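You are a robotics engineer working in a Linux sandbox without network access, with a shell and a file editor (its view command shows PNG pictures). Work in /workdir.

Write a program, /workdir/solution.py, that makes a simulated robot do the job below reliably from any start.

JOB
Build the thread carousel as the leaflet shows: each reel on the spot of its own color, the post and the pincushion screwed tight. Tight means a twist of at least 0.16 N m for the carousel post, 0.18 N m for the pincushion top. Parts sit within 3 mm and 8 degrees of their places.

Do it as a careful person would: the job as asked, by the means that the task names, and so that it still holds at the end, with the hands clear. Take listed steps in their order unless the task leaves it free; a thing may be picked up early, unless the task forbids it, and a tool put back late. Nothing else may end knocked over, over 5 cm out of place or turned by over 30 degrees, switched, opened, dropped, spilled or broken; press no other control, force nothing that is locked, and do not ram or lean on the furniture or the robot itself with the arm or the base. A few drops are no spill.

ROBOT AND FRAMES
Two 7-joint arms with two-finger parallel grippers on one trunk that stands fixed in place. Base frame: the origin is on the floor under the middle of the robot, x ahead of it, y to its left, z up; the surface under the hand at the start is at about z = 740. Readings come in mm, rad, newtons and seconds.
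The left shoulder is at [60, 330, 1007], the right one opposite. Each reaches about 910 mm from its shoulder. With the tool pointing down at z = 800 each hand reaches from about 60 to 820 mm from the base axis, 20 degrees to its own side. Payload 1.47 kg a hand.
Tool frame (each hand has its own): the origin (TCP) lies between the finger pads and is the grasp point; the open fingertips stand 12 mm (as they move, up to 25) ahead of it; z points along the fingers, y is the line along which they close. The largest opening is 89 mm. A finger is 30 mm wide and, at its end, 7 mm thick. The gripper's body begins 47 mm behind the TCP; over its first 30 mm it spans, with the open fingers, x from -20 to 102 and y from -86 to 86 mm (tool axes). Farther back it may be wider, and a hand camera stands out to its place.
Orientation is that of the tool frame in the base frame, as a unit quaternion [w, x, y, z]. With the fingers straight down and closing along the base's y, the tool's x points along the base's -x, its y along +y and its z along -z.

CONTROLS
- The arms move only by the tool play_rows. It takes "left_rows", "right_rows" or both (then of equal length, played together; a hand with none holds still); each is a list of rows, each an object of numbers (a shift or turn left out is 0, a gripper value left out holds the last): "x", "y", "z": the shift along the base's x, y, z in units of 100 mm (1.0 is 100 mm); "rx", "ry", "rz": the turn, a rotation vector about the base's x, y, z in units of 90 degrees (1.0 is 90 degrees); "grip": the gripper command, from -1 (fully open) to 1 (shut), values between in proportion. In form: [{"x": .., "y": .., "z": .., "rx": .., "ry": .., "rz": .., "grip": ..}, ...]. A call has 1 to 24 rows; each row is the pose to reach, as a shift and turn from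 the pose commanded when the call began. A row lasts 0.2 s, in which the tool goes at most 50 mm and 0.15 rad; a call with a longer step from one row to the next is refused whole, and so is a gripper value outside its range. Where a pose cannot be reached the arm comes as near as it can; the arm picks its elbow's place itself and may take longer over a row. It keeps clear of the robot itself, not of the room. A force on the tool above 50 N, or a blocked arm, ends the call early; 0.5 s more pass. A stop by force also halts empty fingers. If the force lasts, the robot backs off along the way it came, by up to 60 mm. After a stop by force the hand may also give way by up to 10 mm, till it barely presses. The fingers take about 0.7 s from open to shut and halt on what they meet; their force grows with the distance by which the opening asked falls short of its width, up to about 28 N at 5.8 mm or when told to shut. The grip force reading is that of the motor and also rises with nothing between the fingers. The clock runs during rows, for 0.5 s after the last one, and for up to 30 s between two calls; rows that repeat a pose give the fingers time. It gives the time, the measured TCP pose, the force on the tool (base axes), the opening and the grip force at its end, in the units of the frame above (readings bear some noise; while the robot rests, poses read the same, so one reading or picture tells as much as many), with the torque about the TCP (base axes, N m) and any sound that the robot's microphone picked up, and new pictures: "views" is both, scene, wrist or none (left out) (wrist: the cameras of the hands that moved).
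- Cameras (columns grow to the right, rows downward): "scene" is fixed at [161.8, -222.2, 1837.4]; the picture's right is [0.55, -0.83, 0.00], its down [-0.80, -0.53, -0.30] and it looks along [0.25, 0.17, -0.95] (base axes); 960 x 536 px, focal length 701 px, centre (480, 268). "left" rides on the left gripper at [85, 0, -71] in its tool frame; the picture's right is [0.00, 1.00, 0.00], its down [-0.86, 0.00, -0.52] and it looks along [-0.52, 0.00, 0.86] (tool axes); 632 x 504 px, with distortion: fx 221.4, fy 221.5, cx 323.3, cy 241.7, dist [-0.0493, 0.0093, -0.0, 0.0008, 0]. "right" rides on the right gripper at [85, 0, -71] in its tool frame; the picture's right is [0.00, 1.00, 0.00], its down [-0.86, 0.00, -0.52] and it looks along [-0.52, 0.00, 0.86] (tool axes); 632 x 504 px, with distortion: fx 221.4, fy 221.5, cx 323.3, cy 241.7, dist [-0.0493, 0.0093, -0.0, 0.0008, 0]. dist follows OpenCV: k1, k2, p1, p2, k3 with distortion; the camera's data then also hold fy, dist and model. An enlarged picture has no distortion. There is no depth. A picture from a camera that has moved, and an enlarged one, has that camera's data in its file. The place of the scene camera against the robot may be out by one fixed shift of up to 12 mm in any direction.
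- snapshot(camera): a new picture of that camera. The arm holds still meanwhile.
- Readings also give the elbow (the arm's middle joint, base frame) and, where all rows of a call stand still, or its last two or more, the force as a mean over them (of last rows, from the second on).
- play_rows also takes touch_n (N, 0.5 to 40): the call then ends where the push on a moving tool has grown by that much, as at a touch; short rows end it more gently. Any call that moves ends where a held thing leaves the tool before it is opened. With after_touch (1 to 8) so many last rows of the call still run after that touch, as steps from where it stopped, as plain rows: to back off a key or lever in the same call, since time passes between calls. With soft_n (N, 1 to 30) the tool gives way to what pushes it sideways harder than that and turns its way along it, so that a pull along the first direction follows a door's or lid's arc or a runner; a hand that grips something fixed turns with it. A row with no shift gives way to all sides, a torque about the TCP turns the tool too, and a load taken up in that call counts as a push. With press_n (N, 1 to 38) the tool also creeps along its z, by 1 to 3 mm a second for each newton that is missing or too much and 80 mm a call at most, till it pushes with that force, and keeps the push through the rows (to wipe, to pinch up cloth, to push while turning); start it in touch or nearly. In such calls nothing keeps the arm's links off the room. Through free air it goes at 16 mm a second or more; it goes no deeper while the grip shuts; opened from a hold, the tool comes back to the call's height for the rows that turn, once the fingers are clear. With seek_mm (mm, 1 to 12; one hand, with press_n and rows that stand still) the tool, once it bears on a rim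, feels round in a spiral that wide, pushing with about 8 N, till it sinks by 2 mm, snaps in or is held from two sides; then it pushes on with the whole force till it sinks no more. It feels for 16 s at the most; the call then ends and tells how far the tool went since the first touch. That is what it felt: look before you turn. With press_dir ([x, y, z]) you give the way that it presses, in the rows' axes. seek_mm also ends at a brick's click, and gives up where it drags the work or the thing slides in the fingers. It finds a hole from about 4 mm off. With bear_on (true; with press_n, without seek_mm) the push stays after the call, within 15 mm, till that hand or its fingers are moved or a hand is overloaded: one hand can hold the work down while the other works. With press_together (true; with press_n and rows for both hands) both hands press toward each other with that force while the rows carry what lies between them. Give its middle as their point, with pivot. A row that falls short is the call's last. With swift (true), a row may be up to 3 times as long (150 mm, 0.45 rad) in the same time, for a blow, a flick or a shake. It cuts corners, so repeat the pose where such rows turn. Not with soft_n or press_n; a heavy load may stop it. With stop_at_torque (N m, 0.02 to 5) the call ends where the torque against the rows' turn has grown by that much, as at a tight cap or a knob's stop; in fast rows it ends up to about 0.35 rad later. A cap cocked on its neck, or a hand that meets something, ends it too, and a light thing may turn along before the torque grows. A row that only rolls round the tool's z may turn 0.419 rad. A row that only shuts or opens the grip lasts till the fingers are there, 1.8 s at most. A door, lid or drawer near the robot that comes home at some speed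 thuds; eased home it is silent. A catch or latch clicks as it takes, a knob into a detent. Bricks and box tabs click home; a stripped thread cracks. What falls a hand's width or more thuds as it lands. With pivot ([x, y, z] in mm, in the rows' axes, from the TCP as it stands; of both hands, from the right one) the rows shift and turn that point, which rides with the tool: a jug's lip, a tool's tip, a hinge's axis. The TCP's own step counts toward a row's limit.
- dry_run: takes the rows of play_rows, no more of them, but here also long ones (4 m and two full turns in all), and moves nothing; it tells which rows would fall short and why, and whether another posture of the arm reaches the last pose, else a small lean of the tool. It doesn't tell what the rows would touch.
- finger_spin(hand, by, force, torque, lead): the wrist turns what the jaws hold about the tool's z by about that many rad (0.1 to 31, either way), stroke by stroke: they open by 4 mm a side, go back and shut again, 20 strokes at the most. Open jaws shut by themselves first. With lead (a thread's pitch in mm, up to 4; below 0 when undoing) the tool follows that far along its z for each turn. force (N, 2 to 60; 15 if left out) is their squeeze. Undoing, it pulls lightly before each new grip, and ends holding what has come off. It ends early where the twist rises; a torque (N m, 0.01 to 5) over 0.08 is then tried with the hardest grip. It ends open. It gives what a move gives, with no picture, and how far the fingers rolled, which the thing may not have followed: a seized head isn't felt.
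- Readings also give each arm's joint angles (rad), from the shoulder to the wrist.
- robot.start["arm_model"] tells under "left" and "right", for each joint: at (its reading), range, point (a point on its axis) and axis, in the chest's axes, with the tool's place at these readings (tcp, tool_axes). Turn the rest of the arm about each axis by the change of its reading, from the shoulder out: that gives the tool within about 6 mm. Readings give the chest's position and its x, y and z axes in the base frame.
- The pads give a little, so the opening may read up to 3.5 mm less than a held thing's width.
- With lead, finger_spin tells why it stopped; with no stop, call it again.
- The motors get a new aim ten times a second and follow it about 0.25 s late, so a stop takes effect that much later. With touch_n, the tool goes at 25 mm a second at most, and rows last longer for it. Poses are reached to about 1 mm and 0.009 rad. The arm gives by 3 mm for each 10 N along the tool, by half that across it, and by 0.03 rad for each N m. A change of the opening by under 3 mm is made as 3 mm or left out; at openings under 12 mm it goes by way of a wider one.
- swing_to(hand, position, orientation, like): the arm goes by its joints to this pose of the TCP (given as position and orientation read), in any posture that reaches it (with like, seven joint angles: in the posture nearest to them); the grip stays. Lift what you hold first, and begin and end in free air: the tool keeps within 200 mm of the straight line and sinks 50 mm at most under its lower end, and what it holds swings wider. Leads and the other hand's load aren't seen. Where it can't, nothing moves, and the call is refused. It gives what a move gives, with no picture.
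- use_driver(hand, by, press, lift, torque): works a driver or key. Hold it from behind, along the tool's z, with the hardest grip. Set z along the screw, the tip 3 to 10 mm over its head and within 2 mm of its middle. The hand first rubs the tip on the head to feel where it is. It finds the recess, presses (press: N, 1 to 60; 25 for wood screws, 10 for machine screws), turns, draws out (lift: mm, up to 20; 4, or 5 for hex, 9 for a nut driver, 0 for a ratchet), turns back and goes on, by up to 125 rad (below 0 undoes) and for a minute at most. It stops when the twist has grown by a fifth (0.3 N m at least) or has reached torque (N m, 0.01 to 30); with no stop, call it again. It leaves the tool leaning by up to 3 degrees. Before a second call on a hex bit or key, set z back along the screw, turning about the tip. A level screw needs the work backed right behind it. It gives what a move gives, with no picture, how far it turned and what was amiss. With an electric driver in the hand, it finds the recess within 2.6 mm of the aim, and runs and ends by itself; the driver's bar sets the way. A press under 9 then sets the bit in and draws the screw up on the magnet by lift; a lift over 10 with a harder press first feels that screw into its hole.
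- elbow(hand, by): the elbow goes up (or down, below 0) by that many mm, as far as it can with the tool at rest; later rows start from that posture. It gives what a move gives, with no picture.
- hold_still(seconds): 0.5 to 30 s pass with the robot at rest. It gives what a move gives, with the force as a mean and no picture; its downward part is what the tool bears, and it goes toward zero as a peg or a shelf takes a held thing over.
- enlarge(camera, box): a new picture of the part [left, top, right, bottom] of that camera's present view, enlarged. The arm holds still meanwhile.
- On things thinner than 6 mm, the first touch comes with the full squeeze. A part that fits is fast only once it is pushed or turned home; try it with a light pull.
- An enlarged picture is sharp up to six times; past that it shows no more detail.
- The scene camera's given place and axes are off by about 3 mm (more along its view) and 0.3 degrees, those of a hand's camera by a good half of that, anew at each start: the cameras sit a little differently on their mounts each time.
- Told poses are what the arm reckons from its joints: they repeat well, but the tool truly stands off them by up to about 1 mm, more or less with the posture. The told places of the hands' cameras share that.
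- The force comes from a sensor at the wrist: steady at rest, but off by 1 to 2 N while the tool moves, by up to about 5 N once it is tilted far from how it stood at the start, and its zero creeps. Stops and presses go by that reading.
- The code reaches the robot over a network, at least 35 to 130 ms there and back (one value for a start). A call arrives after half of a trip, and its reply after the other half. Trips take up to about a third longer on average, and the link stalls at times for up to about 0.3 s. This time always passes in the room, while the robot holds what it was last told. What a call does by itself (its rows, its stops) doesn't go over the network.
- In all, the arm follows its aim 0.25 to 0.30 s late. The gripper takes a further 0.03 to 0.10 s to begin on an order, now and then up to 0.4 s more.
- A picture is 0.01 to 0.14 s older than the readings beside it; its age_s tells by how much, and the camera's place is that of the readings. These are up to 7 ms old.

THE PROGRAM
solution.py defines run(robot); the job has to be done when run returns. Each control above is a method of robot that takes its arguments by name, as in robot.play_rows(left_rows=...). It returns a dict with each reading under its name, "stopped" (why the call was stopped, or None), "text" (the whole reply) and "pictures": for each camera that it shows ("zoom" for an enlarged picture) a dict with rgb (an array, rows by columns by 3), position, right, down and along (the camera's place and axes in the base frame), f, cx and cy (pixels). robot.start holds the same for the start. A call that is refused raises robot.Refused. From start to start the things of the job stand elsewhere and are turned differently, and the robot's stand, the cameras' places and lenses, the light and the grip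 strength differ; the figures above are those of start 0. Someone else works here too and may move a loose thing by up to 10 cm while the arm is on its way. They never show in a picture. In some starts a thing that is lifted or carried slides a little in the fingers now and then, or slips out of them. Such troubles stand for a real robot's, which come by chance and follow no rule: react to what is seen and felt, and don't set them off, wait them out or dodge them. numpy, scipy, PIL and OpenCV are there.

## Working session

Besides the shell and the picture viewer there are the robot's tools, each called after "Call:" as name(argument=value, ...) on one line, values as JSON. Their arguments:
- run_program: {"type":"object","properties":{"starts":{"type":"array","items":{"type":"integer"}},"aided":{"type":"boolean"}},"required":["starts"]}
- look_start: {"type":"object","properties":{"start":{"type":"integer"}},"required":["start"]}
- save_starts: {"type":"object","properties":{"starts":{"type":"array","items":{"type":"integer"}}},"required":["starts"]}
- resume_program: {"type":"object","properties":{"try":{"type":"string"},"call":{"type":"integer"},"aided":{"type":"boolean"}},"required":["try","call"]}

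Start 0 reads:
time_s: 0.0
left_position: [379.0, 100.1, 1086.1]
left_orientation: [0.0, 0.0, 1.0, 0.0]
left_ft_force: [0.0, 0.0, 0.0]
left_torque: [0.0, 0.0, 0.0]
left_finger_gap: 88.8
left_grasp_force: 0.0
left_joint angles: [0.754, -0.29, -0.108, 1.995, -0.031, 1.435, -2.487]
left_elbow: [38.9, 357.2, 1302.9]
right_position: [455.7, -283.9, 1010.7]
right_orientation: [0.001, 0.0, 1.0, 0.0]
right_ft_force: [0.0, 0.0, 0.0]
right_torque: [0.0, 0.0, 0.0]
right_finger_gap: 88.8
right_grasp_force: 0.0
right_joint angles: [1.222, -0.489, -0.93, 2.173, -0.403, 1.299, -2.676]
right_elbow: [61.9, -447.9, 1280.0]
chest position: [-0.0, -0.1, 1006.9]
chest axes: [[1.0, 0.0, 0.0], [0.0, 1.0, 0.0], [0.0, 0.0, 1.0]]
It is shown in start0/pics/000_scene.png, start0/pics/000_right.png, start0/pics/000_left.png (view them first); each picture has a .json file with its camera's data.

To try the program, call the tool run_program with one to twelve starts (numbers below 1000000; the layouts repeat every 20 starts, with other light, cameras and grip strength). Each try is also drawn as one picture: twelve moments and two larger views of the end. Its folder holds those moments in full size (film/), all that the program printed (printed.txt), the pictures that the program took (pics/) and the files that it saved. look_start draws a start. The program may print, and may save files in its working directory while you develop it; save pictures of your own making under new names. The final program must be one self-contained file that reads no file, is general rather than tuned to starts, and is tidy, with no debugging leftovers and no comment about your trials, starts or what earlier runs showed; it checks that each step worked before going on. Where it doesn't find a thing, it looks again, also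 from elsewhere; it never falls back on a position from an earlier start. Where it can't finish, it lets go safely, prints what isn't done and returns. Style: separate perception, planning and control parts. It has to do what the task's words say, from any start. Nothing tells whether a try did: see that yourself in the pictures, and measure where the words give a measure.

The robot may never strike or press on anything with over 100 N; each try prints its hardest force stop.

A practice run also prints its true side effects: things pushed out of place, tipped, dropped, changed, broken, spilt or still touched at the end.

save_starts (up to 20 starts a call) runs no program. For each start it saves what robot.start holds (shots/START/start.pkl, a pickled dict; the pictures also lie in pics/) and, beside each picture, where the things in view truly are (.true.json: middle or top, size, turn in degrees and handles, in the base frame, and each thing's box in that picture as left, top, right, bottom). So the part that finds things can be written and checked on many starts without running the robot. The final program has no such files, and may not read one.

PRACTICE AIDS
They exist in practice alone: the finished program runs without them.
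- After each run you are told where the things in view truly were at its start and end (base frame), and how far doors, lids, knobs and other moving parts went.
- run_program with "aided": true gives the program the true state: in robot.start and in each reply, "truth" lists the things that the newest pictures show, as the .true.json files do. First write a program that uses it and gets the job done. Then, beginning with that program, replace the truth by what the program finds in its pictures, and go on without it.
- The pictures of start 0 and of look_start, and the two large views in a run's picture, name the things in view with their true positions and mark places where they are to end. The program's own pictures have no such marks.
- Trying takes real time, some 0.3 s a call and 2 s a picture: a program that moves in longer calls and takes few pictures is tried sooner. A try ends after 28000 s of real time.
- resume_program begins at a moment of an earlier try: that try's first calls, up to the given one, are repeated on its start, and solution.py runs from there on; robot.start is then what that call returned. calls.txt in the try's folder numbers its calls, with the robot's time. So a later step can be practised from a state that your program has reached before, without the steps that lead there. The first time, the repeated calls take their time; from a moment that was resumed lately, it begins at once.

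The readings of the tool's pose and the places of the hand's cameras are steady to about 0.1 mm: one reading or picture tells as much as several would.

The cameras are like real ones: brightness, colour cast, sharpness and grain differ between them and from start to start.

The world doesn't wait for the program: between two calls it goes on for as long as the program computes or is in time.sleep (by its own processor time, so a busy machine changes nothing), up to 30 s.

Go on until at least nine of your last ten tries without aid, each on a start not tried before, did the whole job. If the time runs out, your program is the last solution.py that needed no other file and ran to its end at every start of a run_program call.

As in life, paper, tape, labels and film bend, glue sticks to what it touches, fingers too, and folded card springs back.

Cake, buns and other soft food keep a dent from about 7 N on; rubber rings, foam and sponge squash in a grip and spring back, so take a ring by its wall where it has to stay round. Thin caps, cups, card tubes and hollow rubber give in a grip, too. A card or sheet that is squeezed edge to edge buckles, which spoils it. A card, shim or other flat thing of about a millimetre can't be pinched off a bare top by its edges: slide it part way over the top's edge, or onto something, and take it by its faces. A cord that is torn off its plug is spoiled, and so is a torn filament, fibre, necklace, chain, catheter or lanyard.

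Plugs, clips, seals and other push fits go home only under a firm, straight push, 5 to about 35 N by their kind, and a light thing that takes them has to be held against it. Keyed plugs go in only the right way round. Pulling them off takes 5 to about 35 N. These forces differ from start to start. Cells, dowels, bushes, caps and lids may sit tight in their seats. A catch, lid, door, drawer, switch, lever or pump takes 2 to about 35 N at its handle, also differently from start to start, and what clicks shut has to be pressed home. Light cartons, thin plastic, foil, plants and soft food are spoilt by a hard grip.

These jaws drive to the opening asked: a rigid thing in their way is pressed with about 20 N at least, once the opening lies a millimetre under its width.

```bash
cd /workdir; ls -laR . | head -60; cat start0/pics/*.json; nproc; free -g; python3 -V; pip list 2>/dev/null
```

```text
.:
total 16
drwxr-xr-x  4 agent agent 4096 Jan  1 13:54 .
drwxr-xr-x 22 root  root  4096 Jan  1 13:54 ..
drwxr-xr-x  2 agent agent 4096 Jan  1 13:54 pics
drwxr-xr-x  3 agent agent 4096 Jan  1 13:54 start0

./pics:
total 8
drwxr-xr-x 2 agent agent 4096 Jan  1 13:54 .
drwxr-xr-x 4 agent agent 4096 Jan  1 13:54 ..

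./start0:
total 12
drwxr-xr-x 3 agent agent 4096 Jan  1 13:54 .
drwxr-xr-x 4 agent agent 4096 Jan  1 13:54 ..
drwxr-xr-x 2 agent agent 4096 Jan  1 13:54 pics

./start0/pics:
total 1676
drwxr-xr-x 2 agent agent   4096 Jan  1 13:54 .
drwxr-xr-x 3 agent agent   4096 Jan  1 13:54 ..
-rw-r--r-- 1 agent agent    270 Jan  1  1970 000_left.json
-rw-r--r-- 1 agent agent 392239 Jan  1  1970 000_left.png
-rw-r--r-- 1 agent agent    271 Jan  1  1970 000_right.json
-rw-r--r-- 1 agent agent 440689 Jan  1  1970 000_right.png
-rw-r--r-- 1 agent agent    196 Jan  1  1970 000_scene.json
-rw-r--r-- 1 agent agent 858739 Jan  1  1970 000_scene.png
{"position": [293.5, 99.8, 1157.2], "right": [0.0007, 1.0, -0.0005], "down": [0.8555, -0.0003, 0.5178], "along": [0.5178, -0.0008, -0.8555], "f": 221.4, "cx": 323.3, "cy": 241.7, "fy": 221.5, "dist": [-0.0493, 0.0093, -0.0, 0.0008, 0], "model": "radial", "age_s": 0.047}{"position": [370.4, -283.9, 1080.7], "right": [0.0009, 1.0, -0.0006], "down": [0.8547, -0.0006, 0.5192], "along": [0.5192, -0.001, -0.8547], "f": 221.4, "cx": 323.3, "cy": 241.7, "fy": 221.5, "dist": [-0.0493, 0.0093, -0.0, 0.0008, 0], "model": "radial", "age_s": 0.039}{"position": [161.8, -222.2, 1837.4], "right": [0.5521, -0.8338, 0.0], "down": [-0.795, -0.5264, -0.3014], "along": [0.2513, 0.1664, -0.9535], "f": 700.7, "cx": 480.0, "cy": 268.0, "age_s": 0.043}2
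               total        used        free      shared  buff/cache   available
Mem:               3           0           3           0           0           3
Swap:              0           0           0
Python 3.13.15
```

View /workdir/start0/pics/000_scene.png

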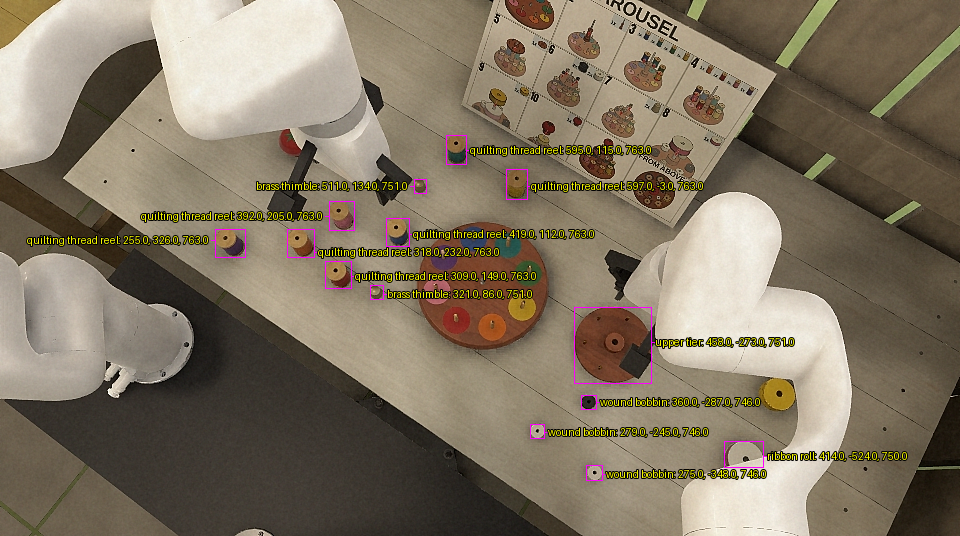

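View /workdir/start0/pics/000_right.png

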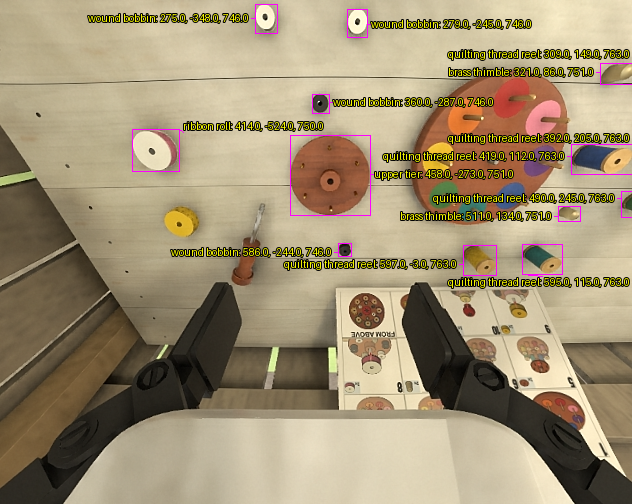

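View /workdir/start0/pics/000_left.png

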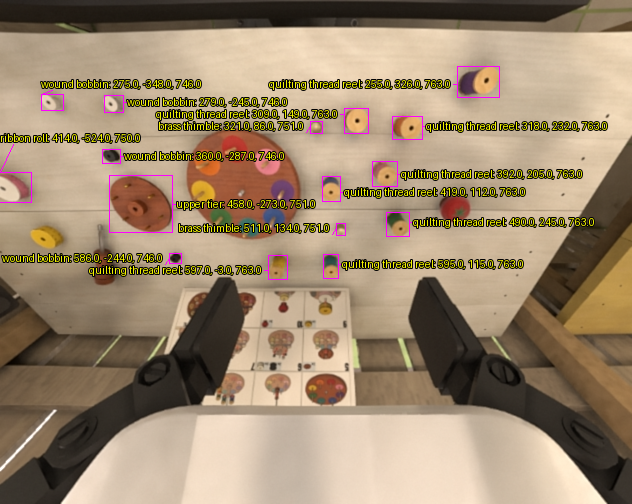

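Call:
save_starts(starts=[0,1,2,3,4,5,6,7,8,9,10,11,12,13,14,15,16,17,18,19])

```text
shots/0: start.pkl, pics/000_scene.true.json, pics/000_right.true.json, pics/000_left.true.json
shots/1: start.pkl, pics/000_scene.true.json, pics/000_right.true.json, pics/000_left.true.json
shots/2: start.pkl, pics/000_scene.true.json, pics/000_right.true.json, pics/000_left.true.json
shots/3: start.pkl, pics/000_scene.true.json, pics/000_right.true.json, pics/000_left.true.json
shots/4: start.pkl, pics/000_scene.true.json, pics/000_right.true.json, pics/000_left.true.json
shots/5: start.pkl, pics/000_scene.true.json, pics/000_right.true.json, pics/000_left.true.json
shots/6: start.pkl, pics/000_scene.true.json, pics/000_right.true.json, pics/000_left.true.json
shots/7: start.pkl, pics/000_scene.true.json, pics/000_right.true.json, pics/000_left.true.json
shots/8: start.pkl, pics/000_scene.true.json, pics/000_right.true.json, pics/000_left.true.json
shots/9: start.pkl, pics/000_scene.true.json, pics/000_right.true.json, pics/000_left.true.json
shots/10: start.pkl, pics/000_scene.true.json, pics/000_right.true.json, pics/000_left.true.json
shots/11: start.pkl, pics/000_scene.true.json, pics/000_right.true.json, pics/000_left.true.json
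shots/12: start.pkl, pics/000_scene.true.json, pics/000_right.true.json, pics/000_left.true.json
shots/13: start.pkl, pics/000_scene.true.json, pics/000_right.true.json, pics/000_left.true.json
shots/14: start.pkl, pics/000_scene.true.json, pics/000_right.true.json, pics/000_left.true.json
shots/15: start.pkl, pics/000_scene.true.json, pics/000_right.true.json, pics/000_left.true.json
shots/16: start.pkl, pics/000_scene.true.json, pics/000_right.true.json, pics/000_left.true.json
shots/17: start.pkl, pics/000_scene.true.json, pics/000_right.true.json, pics/000_left.true.json
shots/18: start.pkl, pics/000_scene.true.json, pics/000_right.true.json, pics/000_left.true.json
shots/19: start.pkl, pics/000_scene.true.json, pics/000_right.true.json, pics/000_left.true.json
```

```bash
cd /workdir; ls -R shots | head -40; cat shots/0/pics/*scene*.true.json; python3 -c "
import numpy, scipy, cv2, PIL; print(numpy.__version__, scipy.__version__, cv2.__version__, PIL.__version__)"; python3 -c "import matplotlib"; python3 -c "import sklearn"; python3 -c "import torch"; which gcc g++
```

```text
shots:
0
1
10
11
12
13
14
15
16
17
18
19
2
3
4
5
6
7
8
9

shots/0:
pics
start.pkl

shots/0/pics:
000_left.json
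000_left.png
000_left.true.json
000_right.json
000_right.png
000_right.true.json
000_scene.json
000_scene.png
000_scene.true.json

shots/1:
pics
start.pkl
{"time_s": 0.0, "things": [{"name": "quilting thread reel", "centre": [309.0, 149.0, 763.0], "size": [32.0, 30.0, 46.0], "yaw": 75.0, "tilt": 0, "foot_top_z": [740.0, 786.0], "box": [325, 261, 351, 288]}, {"name": "quilting thread reel", "centre": [318.0, 232.0, 763.0], "size": [32.0, 30.0, 46.0], "yaw": -160.0, "tilt": 0, "foot_top_z": [740.0, 786.0], "box": [287, 229, 314, 257]}, {"name": "quilting thread reel", "centre": [597.0, -3.0, 763.0], "size": [32.0, 30.0, 46.0], "yaw": -96.0, "tilt": 0, "foot_top_z": [740.0, 786.0], "box": [506, 169, 527, 199]}, {"name": "quilting thread reel", "centre": [490.0, 245.0, 763.0], "size": [32.0, 30.0, 46.0], "yaw": -105.0, "tilt": 0, "foot_top_z": [740.0, 786.0]}, {"name": "quilting thread reel", "centre": [595.0, 115.0, 763.0], "size": [32.0, 30.0, 46.0], "yaw": 108.0, "tilt": 0, "foot_top_z": [740.0, 786.0], "box": [446, 135, 466, 164]}, {"name": "quilting thread reel", "centre": [419.0, 112.0, 763.0], "size": [32.0, 30.0, 46.0], "yaw": 150.0, "tilt": 0, "foot_top_z": [740.0, 786.0], "box": [386, 218, 409, 246]}, {"name": "quilting thread reel", "centre": [255.0, 326.0, 763.0], "size": [32.0, 30.0, 46.0], "yaw": 91.0, "tilt": 0, "foot_top_z": [740.0, 786.0], "box": [215, 229, 245, 257]}, {"name": "quilting thread reel", "centre": [392.0, 205.0, 763.0], "size": [32.0, 30.0, 46.0], "yaw": -23.0, "tilt": 0, "foot_top_z": [740.0, 786.0], "box": [329, 201, 354, 230]}, {"name": "upper tier", "centre": [458.0, -273.0, 751.0], "size": [120.0, 118.0, 22.0], "yaw": -88.0, "tilt": 0, "foot_top_z": [740.0, 762.0], "box": [574, 307, 651, 383]}, {"name": "brass thimble", "centre": [321.0, 86.0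, 751.0], "size": [19.0, 18.0, 22.0], "yaw": -130.0, "tilt": 0, "foot_top_z": [740.0, 762.0], "box": [370, 285, 383, 299]}, {"name": "wound bobbin", "centre": [275.0, -348.0, 746.0], "size": [21.0, 20.0, 12.0], "yaw": 22.0, "tilt": 0, "foot_top_z": [740.0, 752.0], "box": [586, 465, 602, 480]}, {"name": "wound bobbin", "centre": [360.0, -287.0, 746.0], "size": [21.0, 20.0, 12.0], "yaw": -101.0, "tilt": 0, "foot_top_z": [740.0, 752.0], "box": [581, 395, 596, 409]}, {"name": "brass thimble", "centre": [511.0, 134.0, 751.0], "size": [19.0, 18.0, 22.0], "yaw": 144.0, "tilt": 0, "foot_top_z": [740.0, 762.0], "box": [414, 179, 426, 193]}, {"name": "wound bobbin", "centre": [279.0, -245.0, 746.0], "size": [21.0, 20.0, 12.0], "yaw": 97.0, "tilt": 0, "foot_top_z": [740.0, 752.0], "box": [530, 424, 544, 438]}, {"name": "wound bobbin", "centre": [586.0, -244.0, 746.0], "size": [21.0, 20.0, 12.0], "yaw": -73.0, "tilt": 0, "foot_top_z": [740.0, 752.0]}, {"name": "ribbon roll", "centre": [414.0, -524.0, 750.0], "size": [52.0, 49.0, 20.0], "yaw": 158.0, "tilt": 0, "foot_top_z": [740.0, 760.0], "box": [724, 441, 763, 467]}]}2.3.5 1.16.1 4.12.0 12.3.0Traceback (most recent call last):
  File "<string>", line 1, in <module>
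    import matplotlib
ModuleNotFoundError: No module named 'matplotlib'
Traceback (most recent call last):
  File "<string>", line 1, in <module>
    import sklearn
ModuleNotFoundError: No module named 'sklearn'
Traceback (most recent call last):
  File "<string>", line 1, in <module>
    import torch
ModuleNotFoundError: No module named 'torch'
which: no gcc in (/usr/local/sbin:/usr/local/bin:/usr/sbin:/usr/bin:/sbin:/bin)
which: no g++ in (/usr/local/sbin:/usr/local/bin:/usr/sbin:/usr/bin:/sbin:/bin)
```

```bash
cd /workdir; mkdir -p tmp; python3 -c "
import pickle, json, glob, collections
s=pickle.load(open('shots/0/start.pkl','rb'))
for k,v in s.items():
    if k=='pictures':
        for c,p in v.items(): print(c,{a:(b.shape if a=='rgb' else b) for a,b in p.items()})
    else: print(k, repr(v)[:2500])
for i in range(20):
    things={}
    for f in glob.glob(f'shots/{i}/pics/*.true.json'):
        for t in json.load(open(f))['things']:
            things[(t['name'],tuple(t['centre']))]=t
    print(i, collections.Counter(k[0] for k in things))
"
python3 -c "
from PIL import Image
for k in range(5):
    im=Image.new('RGB',(1920,1072))
    for j in range(4):
        im.paste(Image.open(f'shots/{k*4+j}/pics/000_scene.png'),((j%2)*960,(j//2)*536))
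    im.save(f'tmp/scenes{k}.png')
"
```

```text
stopped None
text 'time_s: 0.0\nleft_position: [379.0, 100.1, 1086.1]\nleft_orientation: [0.0, 0.0, 1.0, 0.0]\nleft_ft_force: [0.0, 0.0, 0.0]\nleft_torque: [0.0, 0.0, 0.0]\nleft_finger_gap: 88.8\nleft_grasp_force: 0.0\nleft_joint angles: [0.754, -0.29, -0.108, 1.995, -0.031, 1.435, -2.487]\nleft_elbow: [38.9, 357.2, 1302.9]\nright_position: [455.7, -283.9, 1010.7]\nright_orientation: [0.001, 0.0, 1.0, 0.0]\nright_ft_force: [0.0, 0.0, 0.0]\nright_torque: [0.0, 0.0, 0.0]\nright_finger_gap: 88.8\nright_grasp_force: 0.0\nright_joint angles: [1.222, -0.489, -0.93, 2.173, -0.403, 1.299, -2.676]\nright_elbow: [61.9, -447.9, 1280.0]\nchest position: [-0.0, -0.1, 1006.9]\nchest axes: [[1.0, 0.0, 0.0], [0.0, 1.0, 0.0], [0.0, 0.0, 1.0]]'
time_s 0.0
left_position [379.0, 100.1, 1086.1]
left_orientation [0.0, 0.0, 1.0, 0.0]
left_ft_force [0.0, 0.0, 0.0]
left_torque [0.0, 0.0, 0.0]
left_finger_gap 88.8
left_grasp_force 0.0
left_joint angles [0.754, -0.29, -0.108, 1.995, -0.031, 1.435, -2.487]
left_elbow [38.9, 357.2, 1302.9]
right_position [455.7, -283.9, 1010.7]
right_orientation [0.001, 0.0, 1.0, 0.0]
right_ft_force [0.0, 0.0, 0.0]
right_torque [0.0, 0.0, 0.0]
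right_finger_gap 88.8
right_grasp_force 0.0
right_joint angles [1.222, -0.489, -0.93, 2.173, -0.403, 1.299, -2.676]
right_elbow [61.9, -447.9, 1280.0]
chest position [-0.0, -0.1, 1006.9]
chest axes [[1.0, 0.0, 0.0], [0.0, 1.0, 0.0], [0.0, 0.0, 1.0]]
scene {'position': array([ 161.8, -222.2, 1837.4]), 'right': array([ 0.5521, -0.8338,  0.    ]), 'down': array([-0.795 , -0.5264, -0.3014]), 'along': array([ 0.2513,  0.1664, -0.9535]), 'f': 700.7, 'cx': 480.0, 'cy': 268.0, 'age_s': 0.043, 'rgb': (536, 960, 3)}
right {'position': array([ 370.4, -283.9, 1080.7]), 'right': array([ 9.e-04,  1.e+00, -6.e-04]), 'down': array([ 8.547e-01, -6.000e-04,  5.192e-01]), 'along': array([ 0.5192, -0.001 , -0.8547]), 'f': 221.4, 'cx': 323.3, 'cy': 241.7, 'fy': 221.5, 'dist': array([-0.0493,  0.0093, -0.    ,  0.0008,  0.    ]), 'model': 'radial', 'age_s': 0.039, 'rgb': (504, 632, 3)}
left {'position': array([ 293.5,   99.8, 1157.2]), 'right': array([ 7.e-04,  1.e+00, -5.e-04]), 'down': array([ 8.555e-01, -3.000e-04,  5.178e-01]), 'along': array([ 5.178e-01, -8.000e-04, -8.555e-01]), 'f': 221.4, 'cx': 323.3, 'cy': 241.7, 'fy': 221.5, 'dist': array([-0.0493,  0.0093, -0.    ,  0.0008,  0.    ]), 'model': 'radial', 'age_s': 0.047, 'rgb': (504, 632, 3)}
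arm_model {'left': {'at': [0.75311, -0.28972, -0.10821, 1.99561, -0.03124, 1.43396, -2.48744], 'range': [[-3.05433, 3.05433], [-2.02458, 2.05949], [-3.05433, 3.05433], [-0.05236, 3.15905], [-3.05433, 3.05433], [-1.65806, 3.10669], [-3.05433, 3.05433]], 'point': [[60.0, 330.0, 0.0], [60.0, 330.0, 0.0], [-1.1, 387.2, 280.8], [39.3, 357.2, 295.7], [318.5, 146.3, 325.8], [318.5, 146.3, 325.8], [378.9, 100.1, 228.8]], 'axis': [[0.0, 0.0, -1.0], [0.6839, 0.7295, 0.0], [0.2084, -0.1953, -0.9583], [0.6045, 0.796, -0.0308], [-0.7865, 0.6024, 0.1362], [0.6081, 0.7938, 0.0], [-0.0002, 0.0001, 1.0]], 'slides': [False, False, False, False, False, False, False], 'tcp': [378.9, 100.1, 79.0], 'tool_axes': [[-1.0, -0.0005, -0.0002], [-0.0005, 1.0, -0.0001], [0.0002, -0.0001, -1.0]]}, 'right': {'at': [1.22138, -0.48939, -0.92991, 2.17276, -0.40282, 1.298, -2.67576], 'range': [[-3.05433, 3.05433], [-2.02458, 2.05949], [-3.05433, 3.05433], [-0.05236, 3.15905], [-3.05433, 3.05433], [-1.65806, 3.10669], [-3.05433, 3.05433]], 'point': [[60.0, -330.0, 0.0], [60.0, -330.0, 0.0], [12.8, -459.4, 258.6], [61.9, -447.8, 273.4], [387.4, -318.1, 250.2], [387.4, -318.1, 250.2], [455.4, -284.0, 153.3]], 'axis': [[0.0, 0.0, 1.0], [-0.9396, 0.3423, 0.0], [-0.1609, -0.4417, 0.8826], [-0.3196, 0.8694, 0.3768], [0.8607, 0.4327, -0.2682], [-0.4493, 0.8934, -0.0009], [0.0016, -0.0002, -1.0]], 'slides': [False, False, False, False, False, False, False], 'tcp': [455.7, -284.0, 3.5], 'tool_axes': [[-1.0, -0.0002, -0.0016], [-0.0002, 1.0, -0.0002], [0.0016, -0.0002, -1.0]]}}
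0 Counter({'quilting thread reel': 8, 'wound bobbin': 4, 'brass thimble': 2, 'upper tier': 1, 'ribbon roll': 1})
1 Counter({'quilting thread reel': 8, 'wound bobbin': 4, 'brass thimble': 2, 'upper tier': 1, 'ribbon roll': 1})
2 Counter({'quilting thread reel': 8, 'wound bobbin': 4, 'brass thimble': 2, 'upper tier': 1, 'ribbon roll': 1})
3 Counter({'quilting thread reel': 8, 'wound bobbin': 4, 'brass thimble': 2, 'upper tier': 1, 'ribbon roll': 1})
4 Counter({'quilting thread reel': 8, 'wound bobbin': 4, 'brass thimble': 2, 'upper tier': 1, 'ribbon roll': 1})
5 Counter({'quilting thread reel': 8, 'wound bobbin': 4, 'brass thimble': 2, 'upper tier': 1, 'ribbon roll': 1})
6 Counter({'quilting thread reel': 8, 'wound bobbin': 4, 'brass thimble': 2, 'upper tier': 1, 'ribbon roll': 1})
7 Counter({'quilting thread reel': 8, 'wound bobbin': 4, 'brass thimble': 2, 'upper tier': 1, 'ribbon roll': 1})
8 Counter({'quilting thread reel': 8, 'wound bobbin': 4, 'brass thimble': 2, 'upper tier': 1, 'ribbon roll': 1})
9 Counter({'quilting thread reel': 8, 'wound bobbin': 4, 'brass thimble': 2, 'upper tier': 1, 'ribbon roll': 1})
10 Counter({'quilting thread reel': 8, 'wound bobbin': 4, 'brass thimble': 2, 'upper tier': 1, 'ribbon roll': 1})
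11 Counter({'quilting thread reel': 8, 'wound bobbin': 4, 'brass thimble': 2, 'upper tier': 1, 'ribbon roll': 1})
12 Counter({'quilting thread reel': 8, 'wound bobbin': 4, 'brass thimble': 2, 'upper tier': 1, 'ribbon roll': 1})
13 Counter({'quilting thread reel': 8, 'wound bobbin': 4, 'brass thimble': 2, 'upper tier': 1, 'ribbon roll': 1})
14 Counter({'quilting thread reel': 8, 'wound bobbin': 4, 'brass thimble': 2, 'upper tier': 1, 'ribbon roll': 1})
15 Counter({'quilting thread reel': 8, 'wound bobbin': 4, 'brass thimble': 2, 'upper tier': 1, 'ribbon roll': 1})
16 Counter({'quilting thread reel': 8, 'wound bobbin': 4, 'brass thimble': 2, 'upper tier': 1, 'ribbon roll': 1})
17 Counter({'quilting thread reel': 8, 'wound bobbin': 4, 'brass thimble': 2, 'upper tier': 1, 'ribbon roll': 1})
18 Counter({'quilting thread reel': 8, 'wound bobbin': 4, 'brass thimble': 2, 'upper tier': 1, 'ribbon roll': 1})
19 Counter({'quilting thread reel': 8, 'wound bobbin': 4, 'brass thimble': 2, 'upper tier': 1, 'ribbon roll': 1})
```

View /workdir/tmp/scenes0.png

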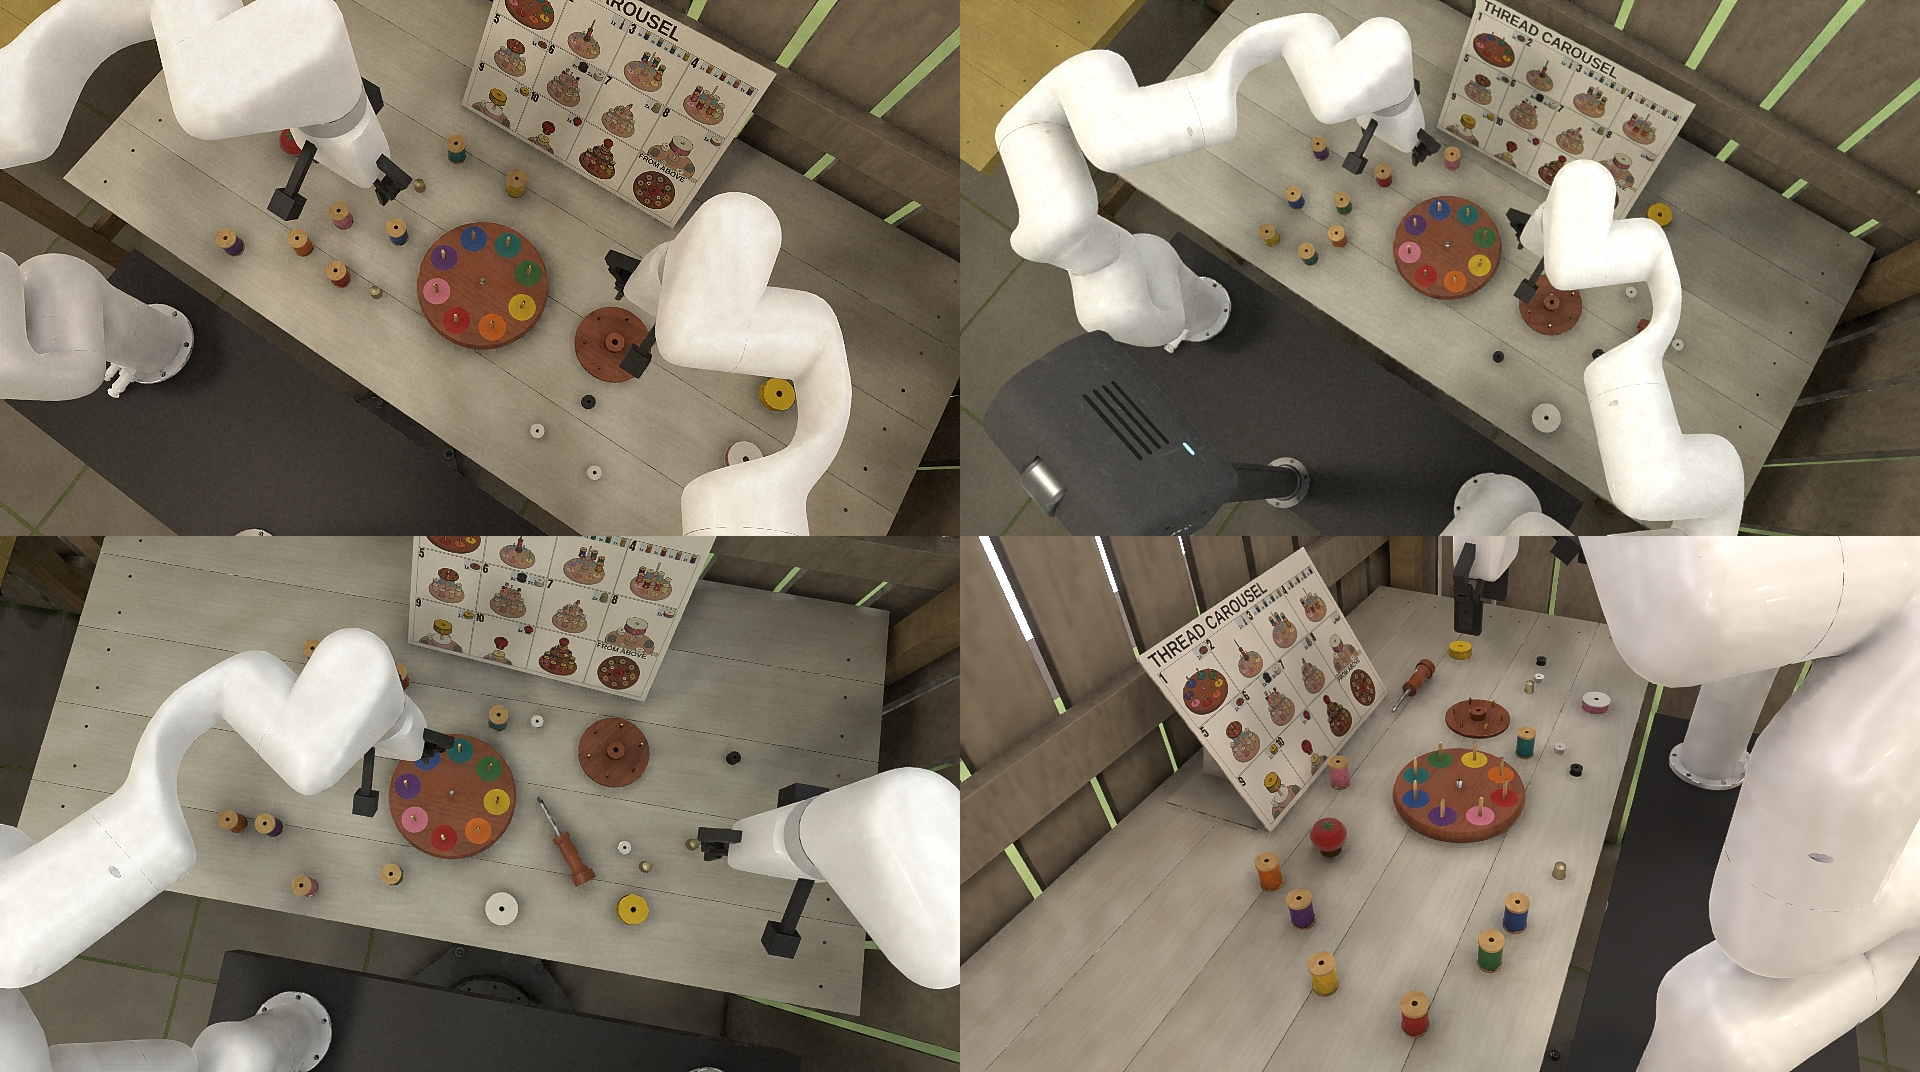

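```bash
cd /workdir; python3 -c "
from PIL import Image
for k in range(2):
    im=Image.new('RGB',(1920,1072))
    for j in range(9):
        i=4+k*8+j
        if j<8: im.paste(Image.open(f'shots/{i}/pics/000_scene.png').resize((640,357),Image.LANCZOS),((j%3)*640,(j//3)*357))
    im.save(f'tmp/scenes{k+1}.png')
"
python3 -c "
import pickle, json, glob, collections, numpy as np
allp=collections.defaultdict(list)
for i in range(20):
    s=pickle.load(open(f'shots/{i}/start.pkl','rb'))
    things={}
    for f in glob.glob(f'shots/{i}/pics/*.true.json'):
        for t in json.load(open(f))['things']:
            things[(t['name'],tuple(t['centre']))]=t
    for k,t in things.items(): allp[k[0]].append(t['centre']+t['foot_top_z']+t['size'])
    p=s['pictures']
    print(i,s['left_position'],s['right_position'],s['chest position'],p['scene']['position'],p['scene']['f'],p['left']['f'],p['right']['f'],p['left']['rgb'].shape, t['foot_top_z'][0])
for k,v in allp.items():
    v=np.array(v); print(k,v.min(0),v.max(0))
"
```

```text
0 [379.0, 100.1, 1086.1] [455.7, -283.9, 1010.7] [-0.0, -0.1, 1006.9] [ 161.8 -222.2 1837.4] 700.7 221.4 221.4 (504, 632, 3) 740.0
1 [447.4, 119.1, 1043.9] [421.6, -190.8, 1040.2] [0.1, 0.1, 1007.0] [  50.8 -223.8 2120.8] 736.3 221.4 221.4 (504, 632, 3) 740.0
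2 [484.5, 224.8, 989.1] [408.9, -216.6, 1089.5] [0.1, -0.0, 1007.0] [ 289.6   70.1 1812.2] 650.5 221.4 221.4 (504, 632, 3) 740.0
3 [388.1, -50.9, 1092.2] [319.6, -426.0, 1045.5] [-0.0, 0.1, 1006.8] [ 179.8  650.1 1435.9] 650.6 221.4 221.4 (504, 632, 3) 740.0
4 [377.6, 101.0, 1090.9] [423.9, -185.6, 1016.7] [-0.0, 0.1, 1007.0] [  56.8  900.8 1287.4] 629.2 221.4 221.4 (504, 632, 3) 740.0
5 [444.2, 129.3, 994.0] [470.4, -334.3, 1058.0] [-0.0, 0.1, 1007.1] [ 187.6   51.4 1858.7] 644.4 221.4 221.4 (504, 632, 3) 740.0
6 [445.9, 124.1, 1022.6] [485.0, -288.8, 983.6] [-0.0, -0.0, 1007.1] [  58.8  373.4 2139.7] 736.3 221.4 221.4 (504, 632, 3) 740.0
7 [439.6, 144.5, 1021.8] [434.0, -161.3, 1055.4] [-0.0, 0.0, 1006.9] [ 229.3  865.1 1114.1] 723.2 221.4 221.4 (504, 632, 3) 740.0
8 [390.7, 28.1, 1093.2] [518.8, -331.0, 993.2] [-0.0, 0.1, 1006.9] [ 103.5 -269.3 1823.6] 639.3 221.4 221.4 (504, 632, 3) 740.0
9 [491.2, 293.6, 983.5] [443.5, -132.3, 1033.0] [0.1, -0.1, 1006.9] [ -50.1   81.6 1853.7] 736.3 221.4 221.4 (504, 632, 3) 740.0
10 [388.0, 55.2, 1053.3] [361.2, -289.8, 1083.3] [0.1, -0.2, 1006.9] [  97.2  824.4 1243.4] 664.8 221.4 221.4 (504, 632, 3) 740.0
11 [463.3, -7.6, 1092.0] [442.6, -463.0, 991.4] [-0.3, -0.0, 1007.0] [ 217.   728.2 1442.5] 568.5 221.4 221.4 (504, 632, 3) 740.0
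12 [457.5, 66.4, 986.3] [410.8, -340.6, 1020.5] [0.1, -0.1, 1006.7] [ 224.4  718.3 1575.2] 598.4 221.4 221.4 (504, 632, 3) 740.0
13 [440.4, 142.3, 990.3] [415.7, -203.2, 1087.0] [0.1, -0.1, 1006.9] [ 156.8  808.9 1409.2] 547.2 221.4 221.4 (504, 632, 3) 740.0
14 [461.6, 28.1, 1052.6] [389.3, -319.8, 1071.7] [0.1, -0.0, 1006.9] [ 250.2  784.5 1463.1] 736.3 221.4 221.4 (504, 632, 3) 740.0
15 [481.0, 263.1, 1012.8] [453.0, -96.6, 1039.8] [0.1, -0.1, 1007.0] [ 138.1  891.8 1453.8] 639.3 221.4 221.4 (504, 632, 3) 740.0
16 [435.1, 157.7, 989.8] [441.2, -140.2, 1032.5] [-0.1, -0.1, 1007.2] [ -22. -337. 1658.] 580.0 221.4 221.4 (504, 632, 3) 740.0
17 [440.4, 142.5, 995.0] [390.7, -248.3, 1067.7] [-0.0, 0.1, 1006.8] [ 286.4  886.  1064.5] 736.3 221.4 221.4 (504, 632, 3) 740.0
18 [382.5, 261.4, 1065.4] [453.0, -95.3, 1024.9] [0.0, -0.0, 1007.0] [ 197.2 -195.4 1892.1] 574.0 221.4 221.4 (504, 632, 3) 740.0
19 [429.6, 171.9, 1072.1] [542.9, -333.9, 987.9] [0.1, 0.0, 1007.0] [ 273.1  861.3 1165.9] 619.5 221.4 221.4 (504, 632, 3) 740.0
quilting thread reel [ 230. -251.  763.  740.  786.   32.   30.   46.] [716. 535. 763. 740. 786.  32.  30.  46.]
upper tier [ 438. -484.  751.  740.  762.  120.  118.   22.] [ 658. -104.  751.  740.  762.  120.  118.   22.]
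brass thimble [ 237. -500.  751.  740.  762.   19.   18.   22.] [730. 134. 751. 740. 762.  19.  18.  22.]
wound bobbin [ 240. -566.  746.  740.  752.   21.   20.   12.] [729. 244. 746. 740. 752.  21.  20.  12.]
ribbon roll [ 250. -524.  750.  740.  760.   52.   49.   20.] [662.  39. 750. 740. 760.  52.  49.  20.]
```

View /workdir/tmp/scenes1.png

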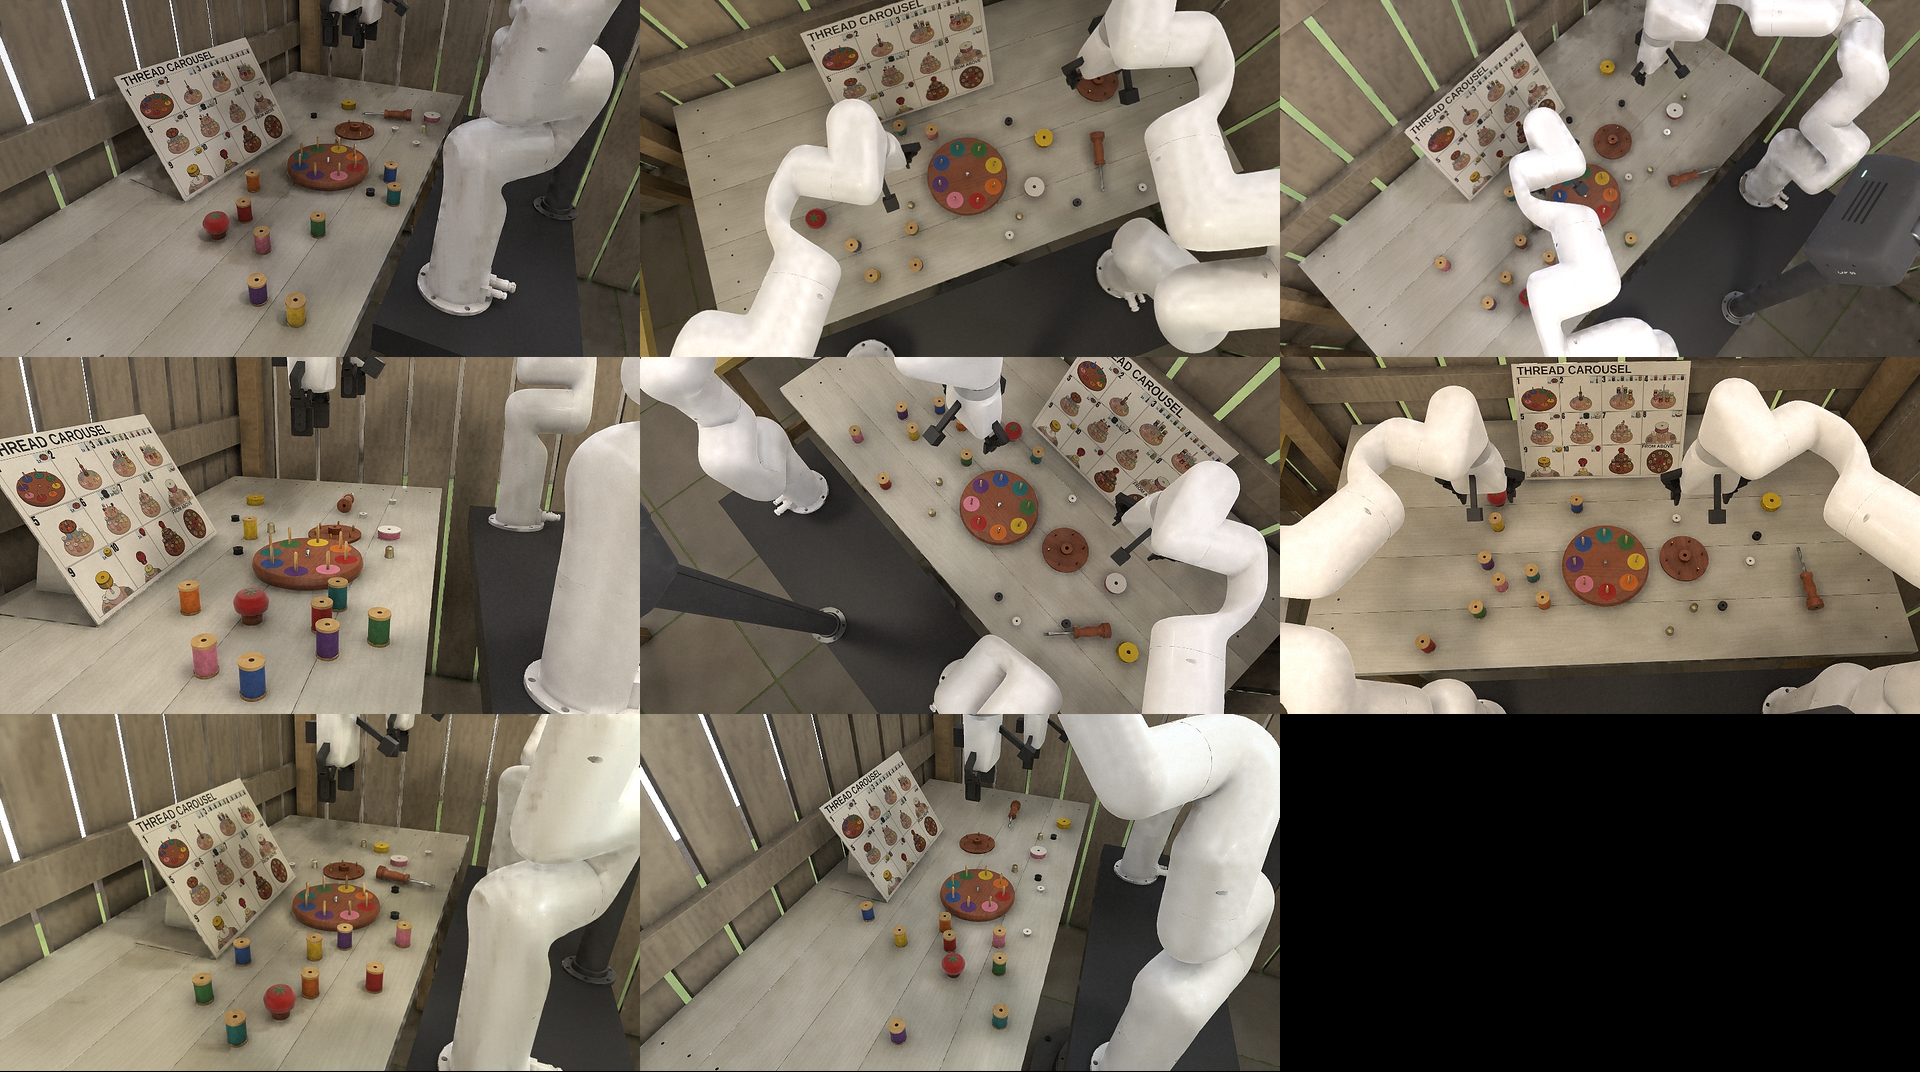

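View /workdir/tmp/scenes2.png

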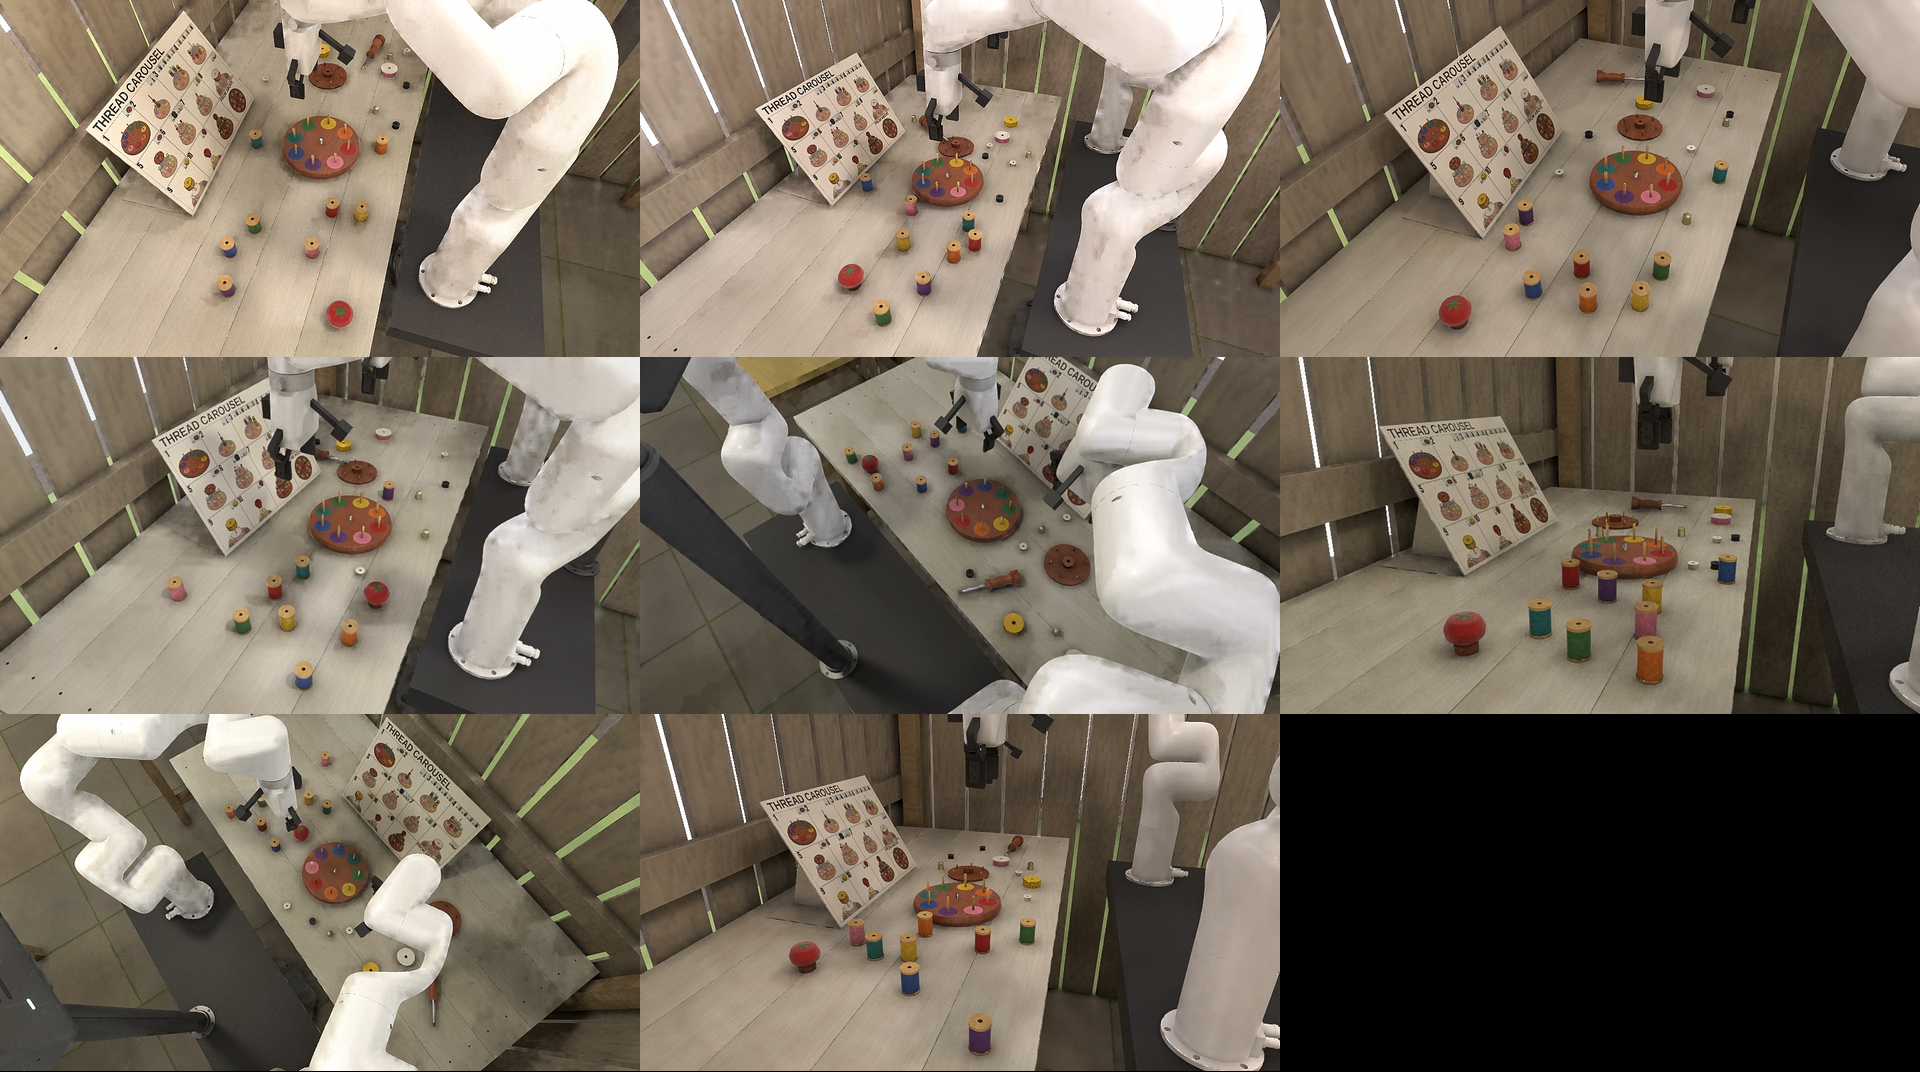

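```bash
cd /workdir; cat > solution.py <<'EOF'
import numpy as np, time
from PIL import Image
def run(robot):
    print([m for m in dir(robot) if not m.startswith('_')])
    print(robot.start.get('truth'))
    r=robot.snapshot(camera='scene')
    print(r['text'])
    # leaflet in start 9: x 348..616, y 5..183
    boxes=[[340,0,630,190]]
    for j in range(3):
        for i in range(2):
            boxes.append([345+i*132,28+j*50,345+i*132+142,28+j*50+60])
    for k,b in enumerate(boxes):
        r=robot.enlarge(camera='scene',box=b)
        z=r['pictures']['zoom']
        print(r['text'], {a:(v.shape if a=='rgb' else v) for a,v in z.items()})
        Image.fromarray(z['rgb']).save(f'leaf{k}.png')
EOF
```

```text
(no output)
```

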